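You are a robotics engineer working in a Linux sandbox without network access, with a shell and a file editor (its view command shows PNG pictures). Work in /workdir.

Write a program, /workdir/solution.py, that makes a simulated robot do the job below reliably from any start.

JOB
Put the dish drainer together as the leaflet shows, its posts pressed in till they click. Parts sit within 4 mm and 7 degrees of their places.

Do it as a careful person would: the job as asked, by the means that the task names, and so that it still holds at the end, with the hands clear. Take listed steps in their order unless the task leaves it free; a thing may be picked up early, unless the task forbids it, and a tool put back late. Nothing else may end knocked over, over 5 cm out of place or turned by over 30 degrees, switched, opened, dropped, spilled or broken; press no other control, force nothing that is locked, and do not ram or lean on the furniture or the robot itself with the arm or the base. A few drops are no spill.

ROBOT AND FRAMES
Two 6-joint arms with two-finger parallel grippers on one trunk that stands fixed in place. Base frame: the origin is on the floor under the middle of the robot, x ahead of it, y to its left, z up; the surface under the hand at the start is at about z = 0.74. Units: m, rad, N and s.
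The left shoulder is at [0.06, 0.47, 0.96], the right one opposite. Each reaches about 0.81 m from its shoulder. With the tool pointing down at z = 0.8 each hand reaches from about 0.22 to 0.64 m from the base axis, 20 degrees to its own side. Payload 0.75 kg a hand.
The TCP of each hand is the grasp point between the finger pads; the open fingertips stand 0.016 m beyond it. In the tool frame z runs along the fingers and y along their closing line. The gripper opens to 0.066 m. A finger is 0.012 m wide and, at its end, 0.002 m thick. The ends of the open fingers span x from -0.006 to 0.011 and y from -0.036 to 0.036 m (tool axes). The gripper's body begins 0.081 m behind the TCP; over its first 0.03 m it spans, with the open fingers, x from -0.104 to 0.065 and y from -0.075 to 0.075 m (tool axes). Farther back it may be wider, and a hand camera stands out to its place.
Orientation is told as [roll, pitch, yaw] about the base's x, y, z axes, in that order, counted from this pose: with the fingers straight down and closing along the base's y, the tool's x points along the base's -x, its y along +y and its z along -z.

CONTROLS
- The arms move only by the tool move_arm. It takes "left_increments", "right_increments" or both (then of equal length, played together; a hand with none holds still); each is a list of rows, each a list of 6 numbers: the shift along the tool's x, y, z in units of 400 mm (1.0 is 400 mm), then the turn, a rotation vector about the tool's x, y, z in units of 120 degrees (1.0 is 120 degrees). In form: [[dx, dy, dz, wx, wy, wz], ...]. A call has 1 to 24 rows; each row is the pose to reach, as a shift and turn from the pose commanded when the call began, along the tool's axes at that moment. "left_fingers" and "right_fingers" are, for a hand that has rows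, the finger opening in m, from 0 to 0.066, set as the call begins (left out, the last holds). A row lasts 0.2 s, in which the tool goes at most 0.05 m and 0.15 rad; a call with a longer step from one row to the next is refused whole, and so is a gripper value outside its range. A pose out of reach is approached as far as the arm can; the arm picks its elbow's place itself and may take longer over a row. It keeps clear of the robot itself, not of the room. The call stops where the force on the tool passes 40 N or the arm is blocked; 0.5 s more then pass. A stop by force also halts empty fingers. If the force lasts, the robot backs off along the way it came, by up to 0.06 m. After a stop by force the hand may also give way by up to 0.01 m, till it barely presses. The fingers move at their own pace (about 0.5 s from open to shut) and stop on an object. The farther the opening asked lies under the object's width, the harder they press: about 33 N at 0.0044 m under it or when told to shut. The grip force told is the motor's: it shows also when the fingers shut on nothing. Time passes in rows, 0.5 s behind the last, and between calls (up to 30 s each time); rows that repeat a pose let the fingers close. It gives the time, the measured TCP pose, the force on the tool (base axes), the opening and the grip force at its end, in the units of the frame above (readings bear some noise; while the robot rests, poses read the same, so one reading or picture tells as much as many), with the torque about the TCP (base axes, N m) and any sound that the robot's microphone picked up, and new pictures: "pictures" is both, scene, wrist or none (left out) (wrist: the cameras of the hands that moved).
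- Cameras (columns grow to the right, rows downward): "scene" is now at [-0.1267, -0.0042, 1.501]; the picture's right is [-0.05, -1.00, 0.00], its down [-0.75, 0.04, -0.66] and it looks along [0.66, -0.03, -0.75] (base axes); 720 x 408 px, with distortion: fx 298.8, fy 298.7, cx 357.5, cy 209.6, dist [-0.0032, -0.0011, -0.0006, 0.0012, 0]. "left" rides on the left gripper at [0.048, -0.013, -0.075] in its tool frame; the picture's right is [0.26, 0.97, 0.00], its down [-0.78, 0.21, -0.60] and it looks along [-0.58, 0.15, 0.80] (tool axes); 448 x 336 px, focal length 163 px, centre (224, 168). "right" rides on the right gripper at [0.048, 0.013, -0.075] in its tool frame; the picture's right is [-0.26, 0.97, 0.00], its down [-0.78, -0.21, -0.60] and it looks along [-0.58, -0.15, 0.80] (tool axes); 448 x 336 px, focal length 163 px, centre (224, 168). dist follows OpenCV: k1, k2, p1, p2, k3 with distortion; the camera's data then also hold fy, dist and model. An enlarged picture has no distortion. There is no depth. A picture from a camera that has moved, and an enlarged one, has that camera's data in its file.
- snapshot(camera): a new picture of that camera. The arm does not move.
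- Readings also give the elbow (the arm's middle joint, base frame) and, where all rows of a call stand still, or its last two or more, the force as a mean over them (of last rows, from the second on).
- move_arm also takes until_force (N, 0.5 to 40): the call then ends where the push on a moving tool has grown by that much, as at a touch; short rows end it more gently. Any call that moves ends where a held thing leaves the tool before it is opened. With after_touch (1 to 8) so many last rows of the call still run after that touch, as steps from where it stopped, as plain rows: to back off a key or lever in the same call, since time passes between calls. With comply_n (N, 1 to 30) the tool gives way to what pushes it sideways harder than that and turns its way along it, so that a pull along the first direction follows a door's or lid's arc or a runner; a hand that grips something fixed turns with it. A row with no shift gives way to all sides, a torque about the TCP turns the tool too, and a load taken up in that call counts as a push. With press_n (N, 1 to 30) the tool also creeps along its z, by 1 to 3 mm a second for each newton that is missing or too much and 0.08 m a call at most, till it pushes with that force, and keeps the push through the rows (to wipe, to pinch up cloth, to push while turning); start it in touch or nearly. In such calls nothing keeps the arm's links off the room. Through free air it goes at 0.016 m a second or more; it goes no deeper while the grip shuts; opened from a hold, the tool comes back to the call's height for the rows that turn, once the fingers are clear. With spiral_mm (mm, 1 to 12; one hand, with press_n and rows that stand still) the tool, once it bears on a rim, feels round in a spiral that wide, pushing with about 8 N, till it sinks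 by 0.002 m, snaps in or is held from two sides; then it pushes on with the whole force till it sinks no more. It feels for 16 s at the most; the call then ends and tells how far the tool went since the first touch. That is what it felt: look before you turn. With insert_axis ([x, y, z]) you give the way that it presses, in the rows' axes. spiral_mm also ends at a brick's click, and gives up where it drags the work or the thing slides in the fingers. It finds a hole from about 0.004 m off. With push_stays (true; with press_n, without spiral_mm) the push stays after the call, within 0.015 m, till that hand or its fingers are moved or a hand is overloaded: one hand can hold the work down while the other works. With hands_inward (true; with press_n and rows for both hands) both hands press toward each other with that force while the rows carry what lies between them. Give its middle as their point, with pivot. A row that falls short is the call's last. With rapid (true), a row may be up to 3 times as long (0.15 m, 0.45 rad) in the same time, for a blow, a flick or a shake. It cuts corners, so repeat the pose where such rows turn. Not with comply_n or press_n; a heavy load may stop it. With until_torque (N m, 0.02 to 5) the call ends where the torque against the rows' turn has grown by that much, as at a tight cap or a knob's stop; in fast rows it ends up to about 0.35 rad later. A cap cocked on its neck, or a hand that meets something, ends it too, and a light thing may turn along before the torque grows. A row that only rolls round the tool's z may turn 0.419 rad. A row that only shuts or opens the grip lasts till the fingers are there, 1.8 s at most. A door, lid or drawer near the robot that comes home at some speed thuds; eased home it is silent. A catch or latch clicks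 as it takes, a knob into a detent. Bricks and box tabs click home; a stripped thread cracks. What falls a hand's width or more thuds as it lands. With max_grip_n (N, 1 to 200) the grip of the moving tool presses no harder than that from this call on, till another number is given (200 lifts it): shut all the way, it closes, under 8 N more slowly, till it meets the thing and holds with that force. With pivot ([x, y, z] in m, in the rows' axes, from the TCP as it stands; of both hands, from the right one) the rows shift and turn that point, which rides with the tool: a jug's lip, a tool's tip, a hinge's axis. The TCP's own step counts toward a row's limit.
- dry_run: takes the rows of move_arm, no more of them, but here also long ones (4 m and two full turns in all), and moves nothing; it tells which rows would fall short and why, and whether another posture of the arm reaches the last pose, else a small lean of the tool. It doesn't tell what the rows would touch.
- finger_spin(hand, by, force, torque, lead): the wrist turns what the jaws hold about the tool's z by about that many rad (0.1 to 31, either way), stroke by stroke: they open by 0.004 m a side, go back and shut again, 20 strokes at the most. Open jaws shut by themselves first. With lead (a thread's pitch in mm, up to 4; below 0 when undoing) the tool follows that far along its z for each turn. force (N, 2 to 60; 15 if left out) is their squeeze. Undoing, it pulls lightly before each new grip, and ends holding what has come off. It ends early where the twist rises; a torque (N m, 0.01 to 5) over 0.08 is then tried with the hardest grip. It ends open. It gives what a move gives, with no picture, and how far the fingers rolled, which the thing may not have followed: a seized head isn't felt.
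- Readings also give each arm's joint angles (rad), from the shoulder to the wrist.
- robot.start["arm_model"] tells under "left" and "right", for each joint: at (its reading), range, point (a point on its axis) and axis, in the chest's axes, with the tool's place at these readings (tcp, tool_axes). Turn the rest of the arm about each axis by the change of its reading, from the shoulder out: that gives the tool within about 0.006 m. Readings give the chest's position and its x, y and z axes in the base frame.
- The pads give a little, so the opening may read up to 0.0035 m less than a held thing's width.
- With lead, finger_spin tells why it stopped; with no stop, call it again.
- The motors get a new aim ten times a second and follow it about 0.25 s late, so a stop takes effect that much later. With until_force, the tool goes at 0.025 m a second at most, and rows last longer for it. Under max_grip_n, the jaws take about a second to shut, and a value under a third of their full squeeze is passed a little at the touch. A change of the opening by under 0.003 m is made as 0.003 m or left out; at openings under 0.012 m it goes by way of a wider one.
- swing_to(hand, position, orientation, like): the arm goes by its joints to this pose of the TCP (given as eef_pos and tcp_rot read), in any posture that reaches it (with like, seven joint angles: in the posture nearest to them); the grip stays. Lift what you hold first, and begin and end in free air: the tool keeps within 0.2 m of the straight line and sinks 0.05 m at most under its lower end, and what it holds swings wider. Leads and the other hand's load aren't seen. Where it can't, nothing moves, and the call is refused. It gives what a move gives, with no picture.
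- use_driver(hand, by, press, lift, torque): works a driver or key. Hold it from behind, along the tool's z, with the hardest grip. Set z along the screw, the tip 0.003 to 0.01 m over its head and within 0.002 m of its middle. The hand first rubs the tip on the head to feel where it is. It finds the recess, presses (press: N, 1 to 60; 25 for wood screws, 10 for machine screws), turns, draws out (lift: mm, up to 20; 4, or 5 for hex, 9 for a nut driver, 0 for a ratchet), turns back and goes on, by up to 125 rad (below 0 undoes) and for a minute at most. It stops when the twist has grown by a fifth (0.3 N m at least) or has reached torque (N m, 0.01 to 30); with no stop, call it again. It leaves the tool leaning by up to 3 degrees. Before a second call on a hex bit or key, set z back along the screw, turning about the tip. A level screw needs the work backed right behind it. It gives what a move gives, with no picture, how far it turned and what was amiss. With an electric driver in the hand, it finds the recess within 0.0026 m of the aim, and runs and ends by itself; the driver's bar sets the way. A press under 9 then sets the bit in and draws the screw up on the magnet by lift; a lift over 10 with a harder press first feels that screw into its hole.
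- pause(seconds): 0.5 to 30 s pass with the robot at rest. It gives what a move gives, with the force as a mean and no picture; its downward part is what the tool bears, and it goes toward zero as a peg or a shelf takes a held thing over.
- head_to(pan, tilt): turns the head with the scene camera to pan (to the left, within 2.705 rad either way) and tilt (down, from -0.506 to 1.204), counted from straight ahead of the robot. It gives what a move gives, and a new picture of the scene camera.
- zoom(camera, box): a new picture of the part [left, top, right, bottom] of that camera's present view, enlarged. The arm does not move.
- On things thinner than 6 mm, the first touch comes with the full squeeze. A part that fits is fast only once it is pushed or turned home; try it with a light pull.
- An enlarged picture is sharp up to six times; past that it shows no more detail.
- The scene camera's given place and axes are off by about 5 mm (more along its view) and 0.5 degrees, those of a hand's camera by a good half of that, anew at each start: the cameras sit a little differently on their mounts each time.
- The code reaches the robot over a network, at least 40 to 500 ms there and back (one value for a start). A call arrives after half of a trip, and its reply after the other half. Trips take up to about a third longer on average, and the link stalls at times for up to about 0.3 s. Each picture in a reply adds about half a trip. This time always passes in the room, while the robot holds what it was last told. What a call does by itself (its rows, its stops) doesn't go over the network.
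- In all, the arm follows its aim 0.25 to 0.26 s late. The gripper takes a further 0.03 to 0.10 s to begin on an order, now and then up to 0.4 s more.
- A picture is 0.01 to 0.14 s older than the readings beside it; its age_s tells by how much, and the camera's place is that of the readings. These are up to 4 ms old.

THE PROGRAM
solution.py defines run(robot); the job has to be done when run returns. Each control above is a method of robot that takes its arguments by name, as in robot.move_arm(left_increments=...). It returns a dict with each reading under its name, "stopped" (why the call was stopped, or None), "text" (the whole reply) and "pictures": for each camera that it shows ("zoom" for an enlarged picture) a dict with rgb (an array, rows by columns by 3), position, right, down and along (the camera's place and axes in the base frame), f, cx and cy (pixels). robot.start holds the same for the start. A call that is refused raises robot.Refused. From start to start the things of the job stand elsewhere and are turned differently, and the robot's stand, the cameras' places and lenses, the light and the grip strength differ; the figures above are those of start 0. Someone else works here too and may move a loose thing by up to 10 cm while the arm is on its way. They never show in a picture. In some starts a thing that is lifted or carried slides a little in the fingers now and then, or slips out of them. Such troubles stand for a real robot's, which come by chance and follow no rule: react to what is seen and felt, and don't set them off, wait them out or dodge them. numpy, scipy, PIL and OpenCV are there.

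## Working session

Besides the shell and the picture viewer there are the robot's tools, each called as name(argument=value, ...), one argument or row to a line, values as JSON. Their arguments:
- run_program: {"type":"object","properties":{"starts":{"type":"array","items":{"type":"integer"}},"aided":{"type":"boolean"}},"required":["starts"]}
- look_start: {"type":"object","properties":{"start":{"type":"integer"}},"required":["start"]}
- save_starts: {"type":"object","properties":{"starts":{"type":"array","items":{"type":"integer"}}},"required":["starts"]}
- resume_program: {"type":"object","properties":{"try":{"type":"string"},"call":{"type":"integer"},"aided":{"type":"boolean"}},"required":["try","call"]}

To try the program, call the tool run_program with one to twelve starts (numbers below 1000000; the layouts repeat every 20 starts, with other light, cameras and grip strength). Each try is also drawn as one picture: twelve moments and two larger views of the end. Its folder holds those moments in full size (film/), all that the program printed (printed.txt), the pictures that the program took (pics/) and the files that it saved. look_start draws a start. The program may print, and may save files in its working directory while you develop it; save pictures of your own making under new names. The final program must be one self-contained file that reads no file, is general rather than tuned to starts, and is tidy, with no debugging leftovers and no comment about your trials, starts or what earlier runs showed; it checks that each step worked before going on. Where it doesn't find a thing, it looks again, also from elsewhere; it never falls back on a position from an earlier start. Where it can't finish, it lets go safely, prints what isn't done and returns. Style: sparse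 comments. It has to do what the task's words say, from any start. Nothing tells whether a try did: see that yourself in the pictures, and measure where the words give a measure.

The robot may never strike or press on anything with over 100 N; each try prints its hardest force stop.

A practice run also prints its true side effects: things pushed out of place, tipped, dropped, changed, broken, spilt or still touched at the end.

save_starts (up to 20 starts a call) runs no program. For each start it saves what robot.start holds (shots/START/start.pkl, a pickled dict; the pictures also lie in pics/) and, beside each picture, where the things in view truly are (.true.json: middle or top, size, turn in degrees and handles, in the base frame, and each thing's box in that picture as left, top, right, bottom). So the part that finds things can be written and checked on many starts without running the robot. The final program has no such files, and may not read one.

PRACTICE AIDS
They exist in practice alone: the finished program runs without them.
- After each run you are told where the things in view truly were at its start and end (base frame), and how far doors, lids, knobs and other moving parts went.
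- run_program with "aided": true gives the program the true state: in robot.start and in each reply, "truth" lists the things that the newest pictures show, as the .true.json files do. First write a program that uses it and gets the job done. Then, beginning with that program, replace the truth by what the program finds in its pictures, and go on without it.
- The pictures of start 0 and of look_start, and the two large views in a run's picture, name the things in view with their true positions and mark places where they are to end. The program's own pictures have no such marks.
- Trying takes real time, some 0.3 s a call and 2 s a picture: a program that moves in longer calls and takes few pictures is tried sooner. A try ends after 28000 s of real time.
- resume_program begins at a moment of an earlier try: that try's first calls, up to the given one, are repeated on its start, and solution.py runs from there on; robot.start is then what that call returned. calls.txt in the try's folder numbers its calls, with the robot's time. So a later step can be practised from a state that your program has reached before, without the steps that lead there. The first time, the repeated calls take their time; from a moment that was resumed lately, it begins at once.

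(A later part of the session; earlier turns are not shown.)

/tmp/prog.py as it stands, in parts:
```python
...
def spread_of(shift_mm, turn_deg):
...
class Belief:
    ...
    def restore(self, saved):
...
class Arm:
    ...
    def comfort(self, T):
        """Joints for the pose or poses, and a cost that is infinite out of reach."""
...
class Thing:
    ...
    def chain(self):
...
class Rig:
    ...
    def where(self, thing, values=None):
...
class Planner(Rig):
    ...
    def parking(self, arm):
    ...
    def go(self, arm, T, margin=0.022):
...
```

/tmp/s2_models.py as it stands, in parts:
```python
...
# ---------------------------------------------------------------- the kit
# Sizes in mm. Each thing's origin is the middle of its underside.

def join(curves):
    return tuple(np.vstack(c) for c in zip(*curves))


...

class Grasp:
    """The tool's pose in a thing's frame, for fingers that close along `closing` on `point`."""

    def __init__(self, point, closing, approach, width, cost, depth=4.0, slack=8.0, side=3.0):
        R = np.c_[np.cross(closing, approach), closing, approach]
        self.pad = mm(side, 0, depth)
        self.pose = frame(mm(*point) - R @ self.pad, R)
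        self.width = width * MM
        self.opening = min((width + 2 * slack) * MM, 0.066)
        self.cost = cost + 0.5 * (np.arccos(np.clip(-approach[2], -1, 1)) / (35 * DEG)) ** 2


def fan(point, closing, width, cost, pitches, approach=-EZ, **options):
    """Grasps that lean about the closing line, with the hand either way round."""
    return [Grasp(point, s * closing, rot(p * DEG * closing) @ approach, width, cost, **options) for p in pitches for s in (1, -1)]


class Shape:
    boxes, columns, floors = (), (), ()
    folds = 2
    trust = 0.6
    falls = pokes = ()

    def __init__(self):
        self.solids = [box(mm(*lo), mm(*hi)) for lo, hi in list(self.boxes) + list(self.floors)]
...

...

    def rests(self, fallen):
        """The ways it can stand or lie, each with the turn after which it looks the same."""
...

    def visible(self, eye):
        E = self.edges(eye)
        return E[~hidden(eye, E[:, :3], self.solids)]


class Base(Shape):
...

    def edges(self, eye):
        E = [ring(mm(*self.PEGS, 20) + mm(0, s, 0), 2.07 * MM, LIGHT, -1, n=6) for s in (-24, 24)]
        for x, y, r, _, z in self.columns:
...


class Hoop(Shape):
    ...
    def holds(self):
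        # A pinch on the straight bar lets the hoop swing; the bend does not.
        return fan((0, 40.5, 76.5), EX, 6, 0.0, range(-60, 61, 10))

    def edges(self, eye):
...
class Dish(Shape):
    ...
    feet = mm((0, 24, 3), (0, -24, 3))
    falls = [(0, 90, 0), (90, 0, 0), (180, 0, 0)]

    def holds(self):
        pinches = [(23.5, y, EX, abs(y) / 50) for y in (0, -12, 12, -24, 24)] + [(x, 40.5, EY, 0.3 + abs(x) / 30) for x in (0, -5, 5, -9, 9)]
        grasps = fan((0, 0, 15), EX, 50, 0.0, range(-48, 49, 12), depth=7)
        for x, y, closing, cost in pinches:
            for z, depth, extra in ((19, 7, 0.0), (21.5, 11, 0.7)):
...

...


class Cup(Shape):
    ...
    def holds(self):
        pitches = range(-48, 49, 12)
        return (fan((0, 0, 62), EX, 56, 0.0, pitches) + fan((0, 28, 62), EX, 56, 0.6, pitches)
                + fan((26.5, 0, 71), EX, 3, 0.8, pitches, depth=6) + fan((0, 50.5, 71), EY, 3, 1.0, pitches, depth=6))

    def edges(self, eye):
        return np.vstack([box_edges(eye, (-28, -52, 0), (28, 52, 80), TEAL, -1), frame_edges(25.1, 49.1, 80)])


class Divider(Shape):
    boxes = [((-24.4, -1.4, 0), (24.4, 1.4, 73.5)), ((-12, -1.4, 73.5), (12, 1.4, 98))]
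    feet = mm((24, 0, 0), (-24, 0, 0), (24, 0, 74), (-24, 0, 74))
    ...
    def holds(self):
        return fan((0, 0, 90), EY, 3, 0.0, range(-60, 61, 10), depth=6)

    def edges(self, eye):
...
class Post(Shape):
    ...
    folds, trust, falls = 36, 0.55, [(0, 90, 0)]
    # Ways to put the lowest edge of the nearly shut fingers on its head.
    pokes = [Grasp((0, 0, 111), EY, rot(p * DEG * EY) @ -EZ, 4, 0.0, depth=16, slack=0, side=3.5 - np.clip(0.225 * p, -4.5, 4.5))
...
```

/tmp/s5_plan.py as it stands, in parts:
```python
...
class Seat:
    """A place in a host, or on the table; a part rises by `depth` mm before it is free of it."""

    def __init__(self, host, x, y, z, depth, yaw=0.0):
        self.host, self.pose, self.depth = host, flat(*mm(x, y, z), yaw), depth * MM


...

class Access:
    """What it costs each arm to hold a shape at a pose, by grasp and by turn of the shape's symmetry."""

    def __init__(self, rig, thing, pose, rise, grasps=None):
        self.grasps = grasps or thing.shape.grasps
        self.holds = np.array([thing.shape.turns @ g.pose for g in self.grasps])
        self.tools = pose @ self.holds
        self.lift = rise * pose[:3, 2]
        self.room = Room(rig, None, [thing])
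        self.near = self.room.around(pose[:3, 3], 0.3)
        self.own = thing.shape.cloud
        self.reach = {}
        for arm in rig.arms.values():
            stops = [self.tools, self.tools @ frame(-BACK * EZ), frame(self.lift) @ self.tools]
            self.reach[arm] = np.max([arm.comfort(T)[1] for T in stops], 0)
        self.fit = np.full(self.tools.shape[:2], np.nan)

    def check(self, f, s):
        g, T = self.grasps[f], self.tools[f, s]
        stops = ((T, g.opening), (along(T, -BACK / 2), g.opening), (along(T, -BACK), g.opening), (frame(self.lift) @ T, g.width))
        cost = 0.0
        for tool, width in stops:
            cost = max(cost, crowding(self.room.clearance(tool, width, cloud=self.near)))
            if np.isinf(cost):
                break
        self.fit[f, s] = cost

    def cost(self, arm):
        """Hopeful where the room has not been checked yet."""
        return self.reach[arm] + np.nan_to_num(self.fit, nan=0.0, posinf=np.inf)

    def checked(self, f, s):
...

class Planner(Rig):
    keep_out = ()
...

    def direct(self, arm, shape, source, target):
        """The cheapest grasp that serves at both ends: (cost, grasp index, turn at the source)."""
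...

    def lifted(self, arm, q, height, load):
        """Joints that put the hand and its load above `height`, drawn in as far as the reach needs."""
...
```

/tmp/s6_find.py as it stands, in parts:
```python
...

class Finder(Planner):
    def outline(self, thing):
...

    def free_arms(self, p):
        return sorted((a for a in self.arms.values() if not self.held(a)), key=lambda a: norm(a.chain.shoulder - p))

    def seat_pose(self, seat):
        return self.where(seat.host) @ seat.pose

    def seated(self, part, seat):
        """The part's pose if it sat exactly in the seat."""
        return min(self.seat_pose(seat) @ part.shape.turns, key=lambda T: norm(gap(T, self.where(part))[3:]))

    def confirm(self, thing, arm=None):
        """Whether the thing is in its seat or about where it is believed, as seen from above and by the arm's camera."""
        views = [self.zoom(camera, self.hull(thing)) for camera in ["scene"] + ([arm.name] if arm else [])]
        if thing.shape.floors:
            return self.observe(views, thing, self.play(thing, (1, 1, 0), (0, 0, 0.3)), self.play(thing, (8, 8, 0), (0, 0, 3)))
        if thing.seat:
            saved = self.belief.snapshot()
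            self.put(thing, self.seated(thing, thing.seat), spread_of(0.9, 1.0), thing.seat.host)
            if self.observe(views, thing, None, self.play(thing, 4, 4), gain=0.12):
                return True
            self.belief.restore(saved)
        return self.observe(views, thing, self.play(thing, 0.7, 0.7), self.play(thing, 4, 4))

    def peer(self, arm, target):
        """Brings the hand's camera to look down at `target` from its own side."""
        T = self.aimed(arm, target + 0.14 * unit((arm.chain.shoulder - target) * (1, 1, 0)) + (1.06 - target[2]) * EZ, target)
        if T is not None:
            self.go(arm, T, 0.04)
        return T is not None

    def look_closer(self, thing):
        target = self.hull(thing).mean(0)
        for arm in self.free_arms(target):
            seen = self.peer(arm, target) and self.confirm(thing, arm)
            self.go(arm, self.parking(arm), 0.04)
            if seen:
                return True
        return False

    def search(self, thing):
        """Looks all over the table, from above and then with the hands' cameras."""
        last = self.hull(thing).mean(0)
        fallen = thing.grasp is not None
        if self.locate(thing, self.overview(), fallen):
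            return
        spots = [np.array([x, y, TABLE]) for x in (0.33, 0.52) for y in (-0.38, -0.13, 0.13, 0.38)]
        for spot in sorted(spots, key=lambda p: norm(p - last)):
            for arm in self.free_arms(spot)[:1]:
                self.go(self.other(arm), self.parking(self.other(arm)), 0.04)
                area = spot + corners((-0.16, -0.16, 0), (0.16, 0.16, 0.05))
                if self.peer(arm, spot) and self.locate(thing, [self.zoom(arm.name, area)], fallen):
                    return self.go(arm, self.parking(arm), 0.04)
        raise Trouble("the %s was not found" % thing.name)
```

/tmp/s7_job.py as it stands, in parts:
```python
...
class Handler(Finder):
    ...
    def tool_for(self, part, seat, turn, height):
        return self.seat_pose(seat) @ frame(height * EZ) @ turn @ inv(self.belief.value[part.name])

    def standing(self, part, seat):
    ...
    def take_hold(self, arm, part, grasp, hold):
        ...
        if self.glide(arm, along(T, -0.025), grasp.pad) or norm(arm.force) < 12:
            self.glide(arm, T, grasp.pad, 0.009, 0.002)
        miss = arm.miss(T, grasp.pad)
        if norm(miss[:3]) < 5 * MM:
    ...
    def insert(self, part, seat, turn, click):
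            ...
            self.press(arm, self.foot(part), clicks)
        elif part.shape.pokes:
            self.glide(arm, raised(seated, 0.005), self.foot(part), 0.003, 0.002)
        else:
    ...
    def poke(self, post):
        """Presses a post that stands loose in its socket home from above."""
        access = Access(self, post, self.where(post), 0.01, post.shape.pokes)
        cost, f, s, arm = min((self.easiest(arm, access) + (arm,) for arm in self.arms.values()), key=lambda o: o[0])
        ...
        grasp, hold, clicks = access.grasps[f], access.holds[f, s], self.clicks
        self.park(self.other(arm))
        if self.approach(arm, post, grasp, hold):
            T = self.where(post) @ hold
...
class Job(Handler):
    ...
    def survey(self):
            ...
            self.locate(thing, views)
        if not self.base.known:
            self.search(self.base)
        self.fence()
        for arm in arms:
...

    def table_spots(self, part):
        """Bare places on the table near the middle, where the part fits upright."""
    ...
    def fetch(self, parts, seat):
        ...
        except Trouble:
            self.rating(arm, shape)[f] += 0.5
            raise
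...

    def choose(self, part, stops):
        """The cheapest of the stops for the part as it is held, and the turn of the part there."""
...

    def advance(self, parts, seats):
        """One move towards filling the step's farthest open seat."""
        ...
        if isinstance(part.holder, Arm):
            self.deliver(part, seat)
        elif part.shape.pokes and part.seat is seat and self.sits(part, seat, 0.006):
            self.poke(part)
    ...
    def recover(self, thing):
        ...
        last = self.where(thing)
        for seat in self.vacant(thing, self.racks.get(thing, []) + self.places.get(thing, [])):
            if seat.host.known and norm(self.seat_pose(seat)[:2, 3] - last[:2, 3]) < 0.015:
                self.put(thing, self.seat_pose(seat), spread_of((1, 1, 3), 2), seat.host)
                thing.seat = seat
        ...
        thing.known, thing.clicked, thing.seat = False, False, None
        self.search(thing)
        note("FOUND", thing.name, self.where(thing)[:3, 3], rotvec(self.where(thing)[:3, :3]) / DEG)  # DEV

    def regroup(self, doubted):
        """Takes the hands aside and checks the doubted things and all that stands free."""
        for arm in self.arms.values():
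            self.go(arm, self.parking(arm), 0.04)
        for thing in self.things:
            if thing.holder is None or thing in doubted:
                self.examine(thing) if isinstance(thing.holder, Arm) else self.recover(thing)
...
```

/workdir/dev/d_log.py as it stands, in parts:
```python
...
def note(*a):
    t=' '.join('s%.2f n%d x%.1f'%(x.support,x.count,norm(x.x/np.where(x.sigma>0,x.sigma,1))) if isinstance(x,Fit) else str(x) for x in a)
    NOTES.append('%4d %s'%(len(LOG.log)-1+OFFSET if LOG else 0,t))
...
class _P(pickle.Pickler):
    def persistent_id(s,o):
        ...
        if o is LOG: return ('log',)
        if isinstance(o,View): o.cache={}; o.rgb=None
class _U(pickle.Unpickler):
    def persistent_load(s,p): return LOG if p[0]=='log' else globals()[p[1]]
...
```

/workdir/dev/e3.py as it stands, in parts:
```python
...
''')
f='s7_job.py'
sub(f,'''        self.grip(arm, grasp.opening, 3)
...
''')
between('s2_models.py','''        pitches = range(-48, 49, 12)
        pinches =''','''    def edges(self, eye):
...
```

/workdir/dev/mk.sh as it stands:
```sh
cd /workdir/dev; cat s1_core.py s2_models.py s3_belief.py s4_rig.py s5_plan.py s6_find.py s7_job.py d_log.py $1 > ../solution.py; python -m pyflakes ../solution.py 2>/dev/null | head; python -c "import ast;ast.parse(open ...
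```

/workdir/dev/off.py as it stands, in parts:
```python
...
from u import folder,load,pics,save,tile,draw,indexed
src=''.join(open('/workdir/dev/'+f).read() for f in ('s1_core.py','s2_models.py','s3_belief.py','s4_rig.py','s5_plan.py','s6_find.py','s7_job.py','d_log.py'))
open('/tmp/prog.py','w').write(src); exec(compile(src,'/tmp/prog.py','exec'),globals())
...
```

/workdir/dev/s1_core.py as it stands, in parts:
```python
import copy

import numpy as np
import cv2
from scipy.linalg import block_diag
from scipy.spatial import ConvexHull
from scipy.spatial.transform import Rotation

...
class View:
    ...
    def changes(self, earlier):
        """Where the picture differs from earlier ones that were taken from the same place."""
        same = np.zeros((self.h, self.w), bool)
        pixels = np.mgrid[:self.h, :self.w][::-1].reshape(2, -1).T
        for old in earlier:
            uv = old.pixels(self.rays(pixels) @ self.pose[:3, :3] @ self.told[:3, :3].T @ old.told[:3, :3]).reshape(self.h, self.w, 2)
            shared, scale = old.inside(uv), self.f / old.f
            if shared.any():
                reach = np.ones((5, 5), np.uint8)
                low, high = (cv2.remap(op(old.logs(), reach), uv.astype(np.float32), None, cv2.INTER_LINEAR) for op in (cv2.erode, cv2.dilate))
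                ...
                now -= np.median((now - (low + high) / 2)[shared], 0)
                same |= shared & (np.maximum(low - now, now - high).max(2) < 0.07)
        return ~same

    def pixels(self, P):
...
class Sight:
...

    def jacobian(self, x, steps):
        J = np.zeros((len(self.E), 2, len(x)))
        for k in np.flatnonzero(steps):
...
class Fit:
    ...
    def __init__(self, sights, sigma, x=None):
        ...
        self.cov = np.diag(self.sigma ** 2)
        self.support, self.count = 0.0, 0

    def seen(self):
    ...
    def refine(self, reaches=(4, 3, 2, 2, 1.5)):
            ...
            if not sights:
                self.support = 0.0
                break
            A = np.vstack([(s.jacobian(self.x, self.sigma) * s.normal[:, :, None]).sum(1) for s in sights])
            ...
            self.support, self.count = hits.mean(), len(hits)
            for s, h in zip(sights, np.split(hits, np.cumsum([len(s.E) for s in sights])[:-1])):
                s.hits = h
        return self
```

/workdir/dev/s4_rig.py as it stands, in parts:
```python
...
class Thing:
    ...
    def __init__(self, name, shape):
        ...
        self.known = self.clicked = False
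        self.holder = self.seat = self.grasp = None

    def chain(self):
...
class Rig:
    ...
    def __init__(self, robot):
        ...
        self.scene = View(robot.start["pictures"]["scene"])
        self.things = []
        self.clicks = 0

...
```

```bash
cd /workdir/dev; python - <<'E'
from ed import *
# ---- models
between('s2_models.py','class Grasp:','class Shape:','''class Grasp:
    """The tool's pose in a thing's frame, for fingers that close along `closing` on `point`."""

    def __init__(self, point, closing, approach, width, cost, depth=4.0, slack=8.0, side=3.0):
        R = np.c_[np.cross(closing, approach), closing, approach]
        self.pad = mm(side, 0, depth)
        self.pose = frame(mm(*point) - R @ self.pad, R)
        self.width, self.cost, self.touches = width * MM, cost, depth == 16
        self.opening = min((width + 2 * slack) * MM, 0.066)
        self.outline = Gripper.outline(self.opening)


def fan(point, closing, width, cost, pitches, **options):
    """Grasps that lean about the closing line, with the hand either way round."""
    return [Grasp(point, s * closing, rot(p * DEG * closing) @ -EZ, width, cost, **options) for p in pitches for s in (1, -1)]


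def tips(point, closing, down, width, cost, pitches, slack=7.0):
    """Like a fan about `down`, with the lowest edge of the fingers set down on `point`."""
    return [Grasp(point, s * closing, rot(p * DEG * closing) @ down, width, cost, 16, slack, 3.5 - np.clip(0.225 * s * p, -5, 5))
            for p in pitches for s in (1, -1)]


''')
sub('s2_models.py',"    falls = pokes = ()\n","    falls, pokes = [], []\n")
between('s2_models.py','    def rests(self, fallen):','    def visible(self, eye):\n        E = self.edges(eye)\n        return E[~hidden(eye, E[:, :3], self.solids)]','''    def resting(self, R, level):
        """Its pose when turned by R, with its middle over the origin and its lowest point at `level`, and the period of its looks."""
        period = 2 * np.pi / (self.folds if abs(R[2, 2]) > 0.999 else 1)
        return frame(np.r_[-(R @ self.middle)[:2], level - (self.hull @ R[2]).min()], R), period

    def leanings(self):
        """Turns that bring each of its sides up."""
        for polar in np.arange(9) * np.pi / 8:
            n = max(1, int(np.ceil(15.9 * np.sin(polar) / self.folds)))
            yield from (rot(polar * EY) @ rot(2 * np.pi * k / n / self.folds * EZ) for k in range(n))

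''')
sub('s2_models.py',"""        return fan((0, 40.5, 76.5), EX, 6, 0.0, range(-60, 61, 10))
""","""        grasps = fan((0, 40.5, 76.5), EX, 6, 0.0, range(-60, 61, 10))
        for y, z, across in ((45, 56, EY), (-45, 56, EY), (45, 36, EY), (-45, 36, EY), (38.4, 78.4, unit(EY + EZ)), (-38.4, 78.4, unit(EY - EZ))):
            grasps += tips((-3, y, z), across, -EX, 6, RESCUE, range(-55, 1, 11))
        return grasps + tips((-3, 0, 85), EZ, -EX, 6, RESCUE, (-30, 0, 30))
""")
sub('s2_models.py',"        grasps = fan((0, 0, 15), EX, 50, 0.0, range(-48, 49, 12), depth=7)\n",
"        grasps = fan((0, 0, 15), EX, 50, 0.0, range(-48, 49, 12), depth=7) + fan((0, 0, 11), EX, 50, RESCUE, range(60, 181, 12), depth=7)\n")
sub('s2_models.py',"    falls = [(0, 90, 0), (90, 0, 0), (180, 0, 0)]\n","    falls = [(0, 90, 0), (90, 0, 0)]\n")
between('s2_models.py',"        pitches = range(-48, 49, 12)\n","    def edges(self, eye):\n        return np.vstack([box_edges(eye, (-28","""        pitches = range(-48, 49, 12)
        grasps = fan((0, 0, 62), EX, 56, 0.0, pitches) + fan((0, 28, 62), EX, 56, 0.6, pitches)
        grasps += fan((26.5, 0, 71), EX, 3, 0.8, pitches, depth=6) + fan((0, 50.5, 71), EY, 3, 1.0, pitches, depth=6)
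        for p in range(60, 181, 12):
            grasps += fan((0, 0, 40) + rot(p * DEG * EX) @ (18 * EZ), EX, 56, RESCUE, [p])
        for p in (-64, -56, -48, -40, 40, 48, 56, 64):
            grasps += fan((-8 * np.sign(p), 50.5, 72), EY, 3, RESCUE, [p], depth=9)
        return grasps

""")
sub('s2_models.py',"        return fan((0, 0, 90), EY, 3, 0.0, range(-60, 61, 10), depth=6)\n",
"""        edgewise = [tips((0, -1.5, z), EX, -EY, width, RESCUE, range(0, 56, 11), 6) for z, width in ((86, 26), (60, 49))]
        return sum(edgewise, fan((0, 0, 90), EY, 3, 0.0, range(-60, 61, 10), depth=6))
""")
between('s2_models.py',"    # Ways to put the lowest edge","    def edges(self, eye):\n        shaft","""    pokes = tips((0, 0, 111), EY, -EZ, 4, 0.0, range(-60, 61, 10), 0)[::2]

    def holds(self):
        return fan((0, 0, 84), EY, 13.5, 0.0, range(-65, 66, 5))[::2] + tips((-6.5, 0, 72), EY, -EX, 14, RESCUE, range(-55, 23, 11))

""")
sub('s2_models.py',"# Sizes in mm. Each thing's origin is the middle of its underside.\n","# Sizes in mm. Each thing's origin is the middle of its underside.\n\nRESCUE = 4.0  # the cost of grasps meant for parts that have fallen over\n\n")

# ---- planning
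sub('s5_plan.py','''    """A place in a host, or on the table; a part rises by `depth` mm before it is free of it."""

    def __init__(self, host, x, y, z, depth, yaw=0.0):
        self.host, self.pose, self.depth = host, flat(*mm(x, y, z), yaw), depth * MM
''','''    """A place in a host, or in the open; a part rises by `depth` mm before it is free of it."""

    def __init__(self, host, x, y, z, depth, R=None):
        self.host, self.pose, self.depth = host, frame(mm(x, y, z), R), depth * MM
''')
between('s5_plan.py','class Access:','class Planner(Rig):','''class Access:
    """What it costs to hold a shape at a pose, by arm, grasp and turn of its symmetry; hopeful till the room is checked."""

    def __init__(self, arms, room, shape, grasps, pose, rise):
        self.room, self.grasps, self.lift = room, grasps, frame(rise * EZ)
        self.near = room.around(pose[:3, 3], 0.3)
        self.tools = T = pose @ np.array([shape.turns @ g.pose for g in grasps])
        T[[g.touches for g in grasps], :, 2, 3] += 0.005
        low = (T[..., 2, :3] @ np.array([g.outline.T for g in grasps])).min(2) + T[..., 2, 3]
        lean = np.where(low > TABLE, np.arccos(np.clip(-T[..., 2, 2], -1, 1)), np.inf)
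        reach = [np.max([arm.comfort(P)[1] for P in (T, along(T, -BACK), self.lift @ T)], 0) for arm in arms]
        self.cost = np.array(reach) + (lean / (63 * DEG)) ** 2
        self.seen = np.zeros(lean.shape, bool)

    def checked(self, f, s):
        """Whether the room's share of this cost was known; it is now."""
        if self.seen[f, s]:
            return True
        g, T, cost = self.grasps[f], self.tools[f, s], 0.0
        for tool, width in ((T, g.opening), (along(T, -BACK / 2), g.opening), (along(T, -BACK), g.opening), (self.lift @ T, g.width)):
            if np.isfinite(cost):
                cost = max(cost, crowding(self.room.clearance(tool, width, cloud=self.near)))
        self.cost[:, f, s] += cost
        self.seen[f, s] = True
        return False


Move = namedtuple("Move", "cost arm grasp start stop turn", defaults=[None] * 5)


''')
sub('s1_core.py',"import copy\n","import copy\nfrom collections import namedtuple\n")
between('s5_plan.py','    def direct(self, arm','    def lifted(self, arm','''    def seat_pose(self, seat):
        return self.where(seat.host) @ seat.pose

    def plan(self, part, seats, stages=()):
        """The first move on the cheapest way into one of the seats, if need be through stages where the part is gripped anew."""
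        arms, shape, room = list(self.arms.values()), part.shape, Room(self, None, [part])
        grasps, own = shape.grasps, np.array([self.rating(arm, shape) for arm in arms])
        if part.holder in arms:
            grasps, own = grasps + [copy.copy(part.grasp)], np.c_[own, [np.inf, np.inf]]
            grasps[-1].pose = inv(self.belief.value[part.name])
        places = list(seats) + list(stages)
        stops = [Access(arms, room, shape, grasps, self.seat_pose(seat), seat.depth + 0.018) for seat in places]
        source = Access(arms, room, shape, grasps, self.where(part), part.seat.depth + 0.012 if part.seat else 0.02)
        while stops:
            hold = np.array([stop.cost.min(2) for stop in stops])
            onward = np.r_[np.zeros(len(seats)), np.full(len(stages), np.inf)]
            for _ in range(4):
                arrive = (hold + onward[:, None, None]).min(0)
                onward = np.minimum(onward, (own + 0.6 * hold + arrive).min((1, 2)) + 1.5)
            moves, at, sure = [], source, True
            while at not in stops[:len(seats)]:
                total = own + 0.6 * at.cost.min(2) + arrive
                in_hand = at is source and part.holder in arms
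                if in_hand:
                    total[:] = np.inf
                    total[arms.index(part.holder), -1] = arrive[arms.index(part.holder), -1]
                a, f = np.unravel_index(total.argmin(), total.shape)
                if np.isinf(total[a, f]):
                    return Move(np.inf)
                n = (hold[:, a, f] + onward).argmin()
                s, t = at.cost[a, f].argmin(), stops[n].cost[a, f].argmin()
                moves.append(Move(total[a, f], arms[a], f, shape.turns[s], places[n], shape.turns[t]))
                sure = sure and (in_hand or at.checked(f, s)) and stops[n].checked(f, t)
                if not sure:
                    break
                at = stops[n]
            if sure:
                note("  plan", ["%.1f %s %d" % (m.cost, m.arm.name, m.grasp) for m in moves])  # DEV
                return moves[0]
        return Move(np.inf)

''')
sub('s6_find.py','''    def seat_pose(self, seat):
        return self.where(seat.host) @ seat.pose

''','')

# ---- job
sub('s7_job.py',"        return self.seat_pose(seat) @ frame(height * EZ) @ turn @ inv(self.belief.value[part.name])\n",
"        return (along if seat.host else raised)(self.seat_pose(seat), height) @ turn @ inv(self.belief.value[part.name])\n")
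sub('s7_job.py',"""            self.glide(arm, T, grasp.pad, 0.009, 0.002)
        miss""","""            self.glide(arm, raised(T, 0.005 * grasp.touches), grasp.pad, 0.009, 0.002)
            if grasp.touches:
                self.sink(arm, T, grasp.pad)
        miss""")
sub('s7_job.py',"        elif part.shape.pokes:\n            self.glide","        elif part.shape.pokes and seat.host:\n            self.glide")
between('s7_job.py',"        access = Access(self, post,","        self.park(self.other(arm))\n        if self.approach(arm, post","""        arms, shape, clicks = list(self.arms.values()), post.shape, self.clicks
        access = Access(arms, Room(self, None, [post]), shape, shape.pokes, self.where(post), 0.01)
        while True:
            a, f, s = np.unravel_index(access.cost.argmin(), access.cost.shape)
            if np.isinf(access.cost[a, f, s]):
                raise Trouble("no hand reaches the head of the %s" % post.name)
            if access.checked(f, s):
                break
        arm, grasp, hold = arms[a], shape.pokes[f], shape.turns[s] @ shape.pokes[f].pose
        note("POKE", post.name, arm.name, access.cost[a, f, s], f)  # DEV
""")
between('s7_job.py',"    def table_spots(self, part):","        self.park(self.other(arm))\n        if not self.approach(arm, part",'''    def levels(self, part, P):
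        """The height of the free surface, of the table or the post board, over each of the table's points P; zero where there is none."""
        view, room = self.zoom("scene", P, 0.0), Room(self, None, [part])

        def colours(points):
            return view.logs()[tuple(view.project(points).clip(0, (view.w - 1, view.h - 1)).astype(int).T[::-1])]

        def depth(body):
            return (body[:, :3] @ (P + 5 * MM * EZ).T + body[:, 3:]).max(0)
        tint = colours(P) - np.median(colours(apply(self.where(self.base), frame_edges(176, 121, 0)[:, :3])), 0)
        screened = hidden(view.pose[:3, 3], P - 0.004 * EX, [Trunk.plate] + placed(self.where(part), [part.shape.envelope]))
        bare = screened | ((tint.mean(1) > -0.55) & (np.ptp(tint, axis=1) < 0.25))
        level = TABLE * (bare & (np.min([depth(body) for body in room.flats], 0) > 0.002))
        level[depth(*placed(self.where(self.post_board), self.post_board.shape.flats)) < 0] = TABLE + 0.01
        return level * (cKDTree(room.cloud[room.cloud[:, 2] < TABLE + 0.12, :2]).query(P[:, :2])[0] > 0.005)

    def spots(self, part, ways):
        """Open places for the part in each of these ways of lying, turned every way: near the middle and near the part."""
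        if not ways:
            return []
        grid = np.insert(np.mgrid[0.19:0.64:0.005, -0.56:0.56:0.005], 2, TABLE, 0).transpose(1, 2, 0)
        P = grid.reshape(-1, 3)
        level, spots = self.levels(part, P), []
        central = np.max([norm(P - arm.chain.shoulder) for arm in self.arms.values()], 0)
        for way in ways:
            rest, period = part.shape.resting(rot(np.array(way) * DEG), 0.0)
            for yaw in yaw_of(self.where(self.base)) + np.arange(0, period - 0.1, np.pi / 4):
                T, patch = flat(0, 0, 0, yaw) @ rest, np.zeros((41, 41), np.uint8)
                cv2.fillConvexPoly(patch, cv2.convexHull(np.round(20 + apply(T, part.shape.hull)[:, 1::-1] / 0.005).astype(np.int32)), 1)
                patch, plane = cv2.dilate(patch, np.ones((3, 3), np.uint8)), level.reshape(grid.shape[:2])
                low, high = (op(plane, patch, borderValue=0).ravel() for op in (cv2.erode, cv2.dilate))
                free = (low > 0) & (low == high)
                for order in (central, central, norm(P - self.where(part)[:3, 3])):
                    if free.any():
                        k = np.where(free, order, np.inf).argmin()
                        spots.append(Seat(None, *(np.r_[P[k, :2], level[k]] + T[:3, 3]) / MM, 0, T[:3, :3]))
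                        free &= norm(P - P[k]) > 0.04
        return spots

    def stages(self, part, lying=False):
        """Where the part can stand, or also lie, for a while."""
        seats = self.vacant(part, self.racks.get(part, []) + (self.places[part] if part.shape.pokes else []))
        return seats + self.spots(part, ([] if part in self.racks else [(0, 0, 0)]) + (part.shape.falls if lying else []))

    def next_move(self, part, seat):
        move = self.plan(part, [seat])
        for lying, dear in ((False, 2.5), (True, 14)):
            if move.cost > dear:
                move = self.plan(part, [seat], self.stages(part, lying))
        return move

    def fetch(self, parts, seat):
        for part in parts:
            move = self.next_move(part, seat)
            if move.arm:
                break
        else:
            raise Trouble("no hand can bring the %s to its place" % part.name)
        arm, shape, clicks = move.arm, part.shape, self.clicks
        grasp = shape.grasps[move.grasp]
        hold = move.start @ grasp.pose
        note("FETCH", part.name, arm.name, "%.2f lean %.0f" % (move.cost, np.arccos(-(self.where(part) @ hold)[2, 2]) / DEG), grasp.pose[:3, 3] / MM)  # DEV
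''')
sub('s1_core.py',"from scipy.spatial import ConvexHull\n","from scipy.spatial import ConvexHull, cKDTree\n")
sub('s7_job.py',"self.rating(arm, shape)[f] += 0.5","self.rating(arm, shape)[move.grasp] += 0.5")
between('s7_job.py',"    def choose(self, part, stops):","    def advance(self",'''    def deliver(self, part, move, seat=None):
        """Puts the held part into its seat, or somewhere to be gripped anew."""
        note("DELIVER", part.name, "%.2f" % move.cost, move.stop is seat)  # DEV
        if not move.arm:
            raise Trouble("the %s cannot be brought to its place" % part.name, part)
        self.park(self.other(move.arm))
        self.insert(part, move.stop, move.turn, click=bool(part.shape.pokes) and move.stop is seat and not part.grasp.touches)

    def put_by(self, part):
        move = self.plan(part, self.stages(part))
        self.deliver(part, move if move.arm else self.plan(part, self.stages(part, lying=True)))

''')
sub('s7_job.py',"            self.deliver(part, seat)\n","            self.deliver(part, self.next_move(part, seat), seat)\n")
E
grep -n "rests\|table_spots\|\.access(\|easiest\|choose(" s[1-7]*.py; (time python b2.py $(seq 0 19)) > /tmp/b2_new.txt 2>&1; diff <(sed 's/ [0-9]*s$//' /tmp/b2_old.txt) <(sed 's/ [0-9]*s$//' /tmp/b2_new.txt) | cut -c1-200
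```

```text
s5_plan.py:213:        """The easiest pose that has the hand's camera at `eye`, looking past the fingers at `target`."""
s6_find.py:13:def scan(view, edges, shape, rests, keep):
s6_find.py:21:    for rest, period in rests:
s6_find.py:67:    def candidates(self, thing, views, rests, loose):
s6_find.py:69:        rough = sorted(((score, T, view) for view in views for score, T in scan(view, edges, shape, rests, 5)), key=lambda c: -c[0])
s6_find.py:87:        for support, T in self.candidates(thing, views, shape.rests(fallen), loose)[:2]:
2c2
< 1  h:L10 h:L30 h:L30 h:L30 h:L10 h:L10 s:R0w c:R0 d:R0 d:R0 p:R40>b p:L10 p:R40 p:R20 p:R5
---
> 1  h:L10 h:L30 h:L30 h:L30 h:L10 h:L10 s:R0w c:R0 d:R0 d:R0 p:R20>b p:L25 p:R40 p:R20 p:R5
8,9c8,9
< 7  h:L30 h:L30 h:L10 h:L10 h:L10 h:L10 s:R6w>[0.26 0.  ] s:L6w c:R0>[0.26 0.  ] c:L0 d:L30 d:L30 p:L45 p:R35 p:R15 p:R0
< 8  h:L10 h:L30 h:L30 h:L10 h:L10 h:L10 s:R0w c:R0 d:R0 d:R0 p:R35>b p:L10 p:R35 p:R20 p:R10
---
> 7  h:L30 h:L30 h:L10 h:L10 h:L10 h:L10 s:R0w>[ 0.24 -0.04] s:L0w c:R12>[ 0.25 -0.1 ] c:L12 d:L30 d:L30 p:L45 p:R35 p:R15 p:R0
> 8  h:L10 h:L30 h:L30 h:L10 h:L10 h:L10 s:R0w c:R0 d:R0 d:R0 p:R20>b p:L25 p:R35 p:R20 p:R10
14,15c14,15
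< 13  h:L10 h:L30 h:L30 h:L30 h:L30 h:L10 s:R0w c:R0 d:R0 d:R0 p:R40>b p:L15 p:R40 p:R20 p:R5
< 14  h:L10 h:L30 h:L30 h:L10 h:L10 h:L10 s:R6w c:R0 d:R0 d:R0 p:R40>b p:L15 p:R40 p:R20 p:R5
---
> 13  h:L10 h:L30 h:L30 h:L30 h:L30 h:L10 s:R0w c:R0 d:R0 d:R0 p:R20>b p:L30 p:R40 p:R20 p:R5
> 14  h:L10 h:L30 h:L30 h:L10 h:L10 h:L10 s:R6w c:R0 d:R0 d:R0 p:R20>b p:L30 p:R40 p:R20 p:R5
17,18c17,18
< 16  h:L10 h:L30 h:L10 h:L10 h:L10 h:L10 s:R6w c:R0 d:R10 d:R0 p:R30>b p:L5 p:R50 p:R30 p:R15
< 17  h:L10 h:L30 h:L30 h:L10 h:L10 h:L10 s:R0w c:R0 d:R0 d:R0 p:R40>b p:L15 p:R40 p:R20 p:R5
---
> 16  h:L10 h:L30 h:L10 h:L10 h:L10 h:L10 s:R6w c:R0 d:R10 d:R0 p:R15>b p:L25 p:R50 p:R30 p:R15
> 17  h:L10 h:L30 h:L30 h:L10 h:L10 h:L10 s:R0w c:R0 d:R0 d:R0 p:R20>b p:L30 p:R40 p:R20 p:R5
22,24c22,24
< real	1m58.704s
< user	2m19.511s
< sys	0m0.454s
---
> real	2m2.870s
> user	2m24.382s
> sys	0m0.431s
```

```bash
cd /workdir/dev; python - <<'E'
from ed import *
# ---- core
sub('s1_core.py','''        """Where the picture differs from earlier ones that were taken from the same place."""
        same = np.zeros((self.h, self.w), bool)
''','''        """Where the picture differs from the first to show that part, among earlier ones taken from the same place."""
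        changed, left = np.zeros((self.h, self.w), bool), np.ones((self.h, self.w), bool)
''')
sub('s1_core.py',"            shared, scale = old.inside(uv), self.f / old.f\n            if shared.any():\n","            shared, scale = old.inside(uv), self.f / old.f\n            if (shared & left).any():\n")
sub('s1_core.py',"""                same |= shared & (np.maximum(low - now, now - high).max(2) < 0.07)
        return ~same
""","""                changed |= shared & left & (np.maximum(low - now, now - high).max(2) > 0.07)
                left &= ~shared
        return changed
""")
sub('s1_core.py',"""    def jacobian(self, x, steps):
        J = np.zeros((len(self.E), 2, len(x)))""",'''    def shares(self):
        """Weights by which points that fall together in the picture count once."""
        cells = np.round(self.uv * self.depth.mean() / self.view.f / 0.004).astype(int) @ (1, 10000)
        _, index, counts = np.unique(cells, return_inverse=True, return_counts=True)
        return 1 / counts[index]

    def jacobian(self, x, steps):
        J = np.zeros((len(self.E), 2, len(x)))''')
sub('s1_core.py',"        self.support, self.count = 0.0, 0\n","        self.support, self.count, self.merit = 0.0, 0, 0.0\n")
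sub('s1_core.py',"                self.support = 0.0\n","                self.support = self.merit = 0.0\n")
sub('s1_core.py',"""            for s, h in zip(sights, np.split(hits, np.cumsum([len(s.E) for s in sights])[:-1])):
                s.hits = h
""","""            self.merit = (hits - 0.35) @ np.concatenate([s.shares() for s in sights])
""")
sub('s4_rig.py',"        self.holder = self.seat = self.grasp = None\n","        self.holder = self.seat = self.grasp = self.first = None\n")
sub('s4_rig.py',"        self.things = []\n","        self.things, self.earlier = [], []\n")
sub('d_log.py',"'s%.2f n%d x%.1f'%(x.support,x.count,","'s%.2f n%d m%.0f x%.1f'%(x.support,x.count,x.merit,")
between('s6_find.py','def scan(','class Finder','''def scan(view, edges, shape, rests, grain, keep):
    """The poses on the table in which a shape's edges meet most of the picture's, to within `grain`."""
    radius = norm(shape.hull - shape.middle).max()
    centre = view.on_level((view.w / 2, view.h / 2), TABLE)[0]
    per_metre = view.f / norm(centre - view.pose[:3, 3])
    spread = min((4, 8, 12, 16), key=lambda s: abs(np.log(s / per_metre / max(grain, 0.07 * radius))))
    grid = np.mgrid[0:view.w:0.7 * spread, 0:view.h:0.7 * spread].reshape(2, -1).T
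    back, found = inv(view.pose), []
    for rest, period in rests:
        places = view.on_level(grid, apply(rest, shape.middle)[2])
        places = places[on_table(places) & (view.rays(grid)[:, 2] < -0.2)]
        if not len(places):
            continue
        at = places.mean(0)
        shifts = ((places - at) @ back[:3, :3].T).astype(np.float32)
        for yaw in np.linspace(0, period, int(period * radius * per_metre / spread / 1.3) + 1, endpoint=False):
            T = flat(*at[:2], 0, yaw) @ rest
            sight = Sight(view, edges, lambda x: back @ T)
            if sight.prepare(None) < 10:
                continue
            rows = slice(None, None, 1 + len(sight.E) // 100)
            P = apply(back @ T, sight.E[rows, :3]).astype(np.float32)
            score = np.concatenate([sight.evidence(view.pixels(P + some[:, None]), spread, rows)
                                    for some in np.array_split(shifts, 1 + len(shifts) // 1500)])
            score *= sight.shares().sum() ** 0.6 / len(P)
            for _ in range(2):
                k = score.argmax()
                found.append((score[k], frame(places[k] - at) @ T))
                score[norm(places - places[k]) < 0.025] = -1
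    best = []
    for score, T in sorted(found, key=lambda c: -c[0]):
        if len(best) < keep and all(norm(apply(T, shape.hull) - apply(U, shape.hull)).max() > 0.025 for _, U in best):
            best.append((score, T))
    return best


''')
between('s6_find.py','    def candidates(self','    def free_arms','''    def fresh(self, view, thing):
        """The view without the edges of other known things, nor those of what has been there all along."""
        mask = np.ones((view.h, view.w), np.uint8)
        if view.camera == "scene" and thing.first is not None:
            mask = cv2.dilate(view.changes(self.earlier).astype(np.uint8), np.ones((5, 5), np.uint8))
            cv2.fillConvexPoly(mask, cv2.convexHull(view.project(thing.first).astype(np.int32)), 1)
        for other in self.things:
            sight = Sight(view, other.shape.visible, lambda x: inv(view.pose) @ self.where(other))
            if other.known and thing not in other.chain() and sight.prepare(None):
                run = sight.normal[:, ::-1] * (1, -1) * (0.002 * view.f / sight.depth)[:, None]
                cv2.polylines(mask, np.stack([sight.uv - run, sight.uv + run], 1).round().astype(np.int32), False, 0, 3)
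        return view.masked(mask)

    def candidates(self, thing, views, rests, grain, loose, keep):
        """Poses that fit one of the views, the best first."""
        edges, shape, found = self.outline(thing), thing.shape, []
        rough = sorted(((*hit, view) for view in views for hit in scan(view, edges, shape, rests, grain, keep)), key=lambda c: -c[0])
        for _, T, view in rough[:keep]:
            def pose(x):
                return nudged(T @ frame(shape.middle), x) @ frame(-shape.middle)
            sight = Sight(view, edges, lambda x: inv(view.pose) @ pose(x), self.blockers(view, self.family(thing)))
            fit = Fit([sight], loose).search([8, 4, 2], 2000).refine()
            if fit.support > 0.8 * shape.trust:
                found.append((fit.merit, pose(fit.x)))
            note("  cand", thing.name, "%.1f" % _, pose(fit.x)[:3, 3], "%.0f %.0f" % (yaw_of(pose(fit.x)) / DEG, tilt_of(pose(fit.x)) / DEG), fit)  # DEV
        return [T for _, T in sorted(found, key=lambda c: -c[0])]

    def mark(self, thing, known):
        for member in self.family(thing):
            member.known = known
        return known

    def locate(self, thing, views):
        """Looks for a thing that stands upright on the table, and confirms it in a closer picture."""
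        shape, camera = thing.shape, views[0].camera
        rest = shape.resting(np.eye(3), TABLE if shape.floors else TABLE + 0.007)
        loose = spread_of((8, 8, 3), (0.5, 0.5, 3)) if shape.floors else spread_of((8, 8, 6), (7, 7, 6))
        for view in views:
            view.pose, view.cache = self.eye(camera), {}
        for T in self.candidates(thing, views, [rest], 0.006, loose, 6)[:2]:
            saved = self.belief.snapshot()
            if shape.floors:
                eye = self.eye(camera)[:3, 3]
                p = eye + (T[:3, 3] - eye) * (TABLE - eye[2]) / (T[2, 3] - eye[2])
                self.put(thing, flat(*p, yaw_of(T)), spread_of((15, 15, 0.3), (0.05, 0.05, 2)))
            else:
                self.put(thing, T, spread_of(6, 4))
            if self.observe([self.zoom(camera, self.hull(thing))], thing):
                return self.mark(thing, True)
            self.belief.restore(saved)
        return self.mark(thing, False)

    def spot(self, part, views):
        """Looks for a part that may lie any way up, and confirms it from above and with a hand's camera."""
        shape, eye = part.shape, views[0].pose[:3, 3]
        rests = [shape.resting(R, TABLE + 0.01) for R in shape.leanings()]
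        poses = self.candidates(part, [self.fresh(view, part) for view in views], rests, 0.011, spread_of((8, 8, 10), 10), 20)
        for _ in range(2):
            middles = [apply(T, shape.middle) for T in poses]
            here = [norm(p - middles[0]) < 0.07 for p in middles]
            rivals, poses = [T for T, h in zip(poses, here) if h][:8], [T for T, h in zip(poses, here) if not h]
            arm = next((arm for arm in self.free_arms(middles[0]) if self.peer(arm, middles[0])), None) if rivals else None
            if not arm:
                continue
            around = np.vstack([apply(T, shape.hull) for T in rivals])
            closer = [self.fresh(self.zoom(camera, around), part) for camera in ("scene", arm.name)]
            saved, results = self.belief.snapshot(), []
            for T in rivals:
                self.put(part, T, np.zeros(6))
                along_ray = np.r_[0.018 * unit(T[:3, 3] - eye), 0, 0, 0]
                for slack in (self.play(part, 3, 7) + np.outer(along_ray, along_ray), self.play(part, 2, 3)):
                    fit = self.match(closer, part, slack, 4000)
                    fit.accept()
                note("  rival", self.hull(part).mean(0), "%.0f" % (tilt_of(self.where(part)) / DEG), fit)  # DEV
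                results.append((fit.merit * (fit.support > shape.trust), self.belief.snapshot()))
                self.belief.restore(saved)
            merit, belief = max(results, key=lambda r: r[0])
            self.belief.restore(belief if merit > 25 else saved)
            self.mark(part, merit > 25)
            self.go(arm, self.parking(arm), 0.04)
            if part.known:
                return True
        return self.mark(part, False)

''')
between('s6_find.py','    def search(self, thing):',None,'''    def search(self, thing):
        """Looks where the thing was last, then all over the table, from above and with the hands' cameras."""
        last, find = np.r_[self.hull(thing).mean(0)[:2], TABLE], self.locate if thing.shape.floors else self.spot
        area = corners((-0.15, -0.15, 0), (0.15, 0.15, 0.05))
        if not thing.shape.floors and on_table(last) and find(thing, [self.zoom("scene", last + area, 0.0)]):
            return
        if find(thing, self.overview()):
            return
        places = [np.array([x, y, TABLE]) for x in (0.3, 0.52) for y in (-0.38, -0.13, 0.13, 0.38)]
        for place in sorted(places, key=lambda p: norm(p - last)):
            for arm in self.free_arms(place)[:1]:
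                self.go(self.other(arm), self.parking(self.other(arm)), 0.04)
                if self.peer(arm, place) and find(thing, [self.zoom(arm.name, place + area)]):
                    return self.go(arm, self.parking(arm), 0.04)
        raise Trouble("the %s was not found" % thing.name)
''')
sub('s7_job.py',"""        if not self.base.known:
            self.search(self.base)
""","""        self.earlier = views + [self.scene]
        for thing in self.things:
            thing.first = self.hull(thing) if thing.known else None
        if not self.base.known:
            self.search(self.base)
""")
between('s7_job.py','        self.search(thing)\n        note("FOUND"','    def regroup','''        self.search(thing)
        for seat in seats:
            if self.sits(thing, seat, 0.008):
                self.put(thing, self.seated(thing, seat), spread_of(1.5, 1.5), seat.host)
                thing.seat = seat
                self.confirm(thing)
        note("FOUND", thing.name, self.hull(thing).mean(0) / MM, "tilt %.0f" % (tilt_of(self.where(thing)) / DEG), bool(thing.seat))  # DEV

''')
sub('s7_job.py',"""        for seat in self.vacant(thing, self.racks.get(thing, []) + self.places.get(thing, [])):
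            if seat.host.known and norm(self.seat_pose(seat)[:2, 3] - last[:2, 3]) < 0.015:
""","""        seats = [seat for seat in self.vacant(thing, self.racks.get(thing, []) + self.places.get(thing, [])) if seat.host.known]
        for seat in seats:
            if norm(self.seat_pose(seat)[:2, 3] - last[:2, 3]) < 0.015:
""")
sub('d_log.py',"        if isinstance(o,View): o.cache={}; o.rgb=None\n","        if isinstance(o,View): o.cache={}\n")
E
sh mk.sh; grep -n "hits" *.py | grep -v "^s1_\|^sol_" | head
```

```text
g6.py:15:    return sum(((s.hits-0.35)*distinct(s)).sum() for s in f.sights if hasattr(s,'hits') and len(s.hits)==len(s.E) and len(s.E))
```

```bash
cd /workdir; ls; ls dev; wc -l dev/s*.py dev/d_log.py solution.py; cat dev/mk.sh
```

```text
dev
pics
runs
shots
solution.py
start0
a1.py
a10.py
a2.py
a3.py
a4.py
a5.py
a6.py
a7.py
a8.py
a9.py
b1.py
b2.py
b3.py
c1.py
c2.py
c3.py
c4.py
c5.py
c6.py
c7.py
cal1.pkl
cat.py
d1.py
d2.py
d3.py
d4.py
d5.py
d6.py
d7.py
d8.py
d_log.py
e1.py
e2.py
e3.py
e4.py
ed.py
f1.py
f2.py
f3.py
f4.py
f5.py
f6.py
f7.py
f8.py
f9.py
g1.py
g2.py
g3.py
g4.py
g5.py
g6.py
h1.py
kin0.py
m0.py
mk.sh
nn.py
off.py
old
pl.py
q.py
r1.py
s1_core.py
s2_models.py
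s3_belief.py
s4_rig.py
s5_plan.py
s6_find.py
s7_job.py
slides.py
sol_023.py
st.py
t1.py
t2.py
t3.py
t4.py
t5.py
t6.py
t7.py
t8.py
t9.py
u.py
v1.py
v2.py
v3.py
v4.py
w1.py
x1.py
x2.py
x3.py
x4.py
x5.py
x6.py
x7.py
x_lib.py
   440 dev/s1_core.py
   354 dev/s2_models.py
   224 dev/s3_belief.py
   275 dev/s4_rig.py
   223 dev/s5_plan.py
   201 dev/s6_find.py
   550 dev/s7_job.py
    13 dev/slides.py
  2065 dev/sol_023.py
    10 dev/st.py
    47 dev/d_log.py
  2314 solution.py
  6716 total
cd /workdir/dev; cat s1_core.py s2_models.py s3_belief.py s4_rig.py s5_plan.py s6_find.py s7_job.py d_log.py $1 > ../solution.py; python -m pyflakes ../solution.py 2>/dev/null | head; python -c "import ast;ast.parse(open('/workdir/solution.py').read())"
```

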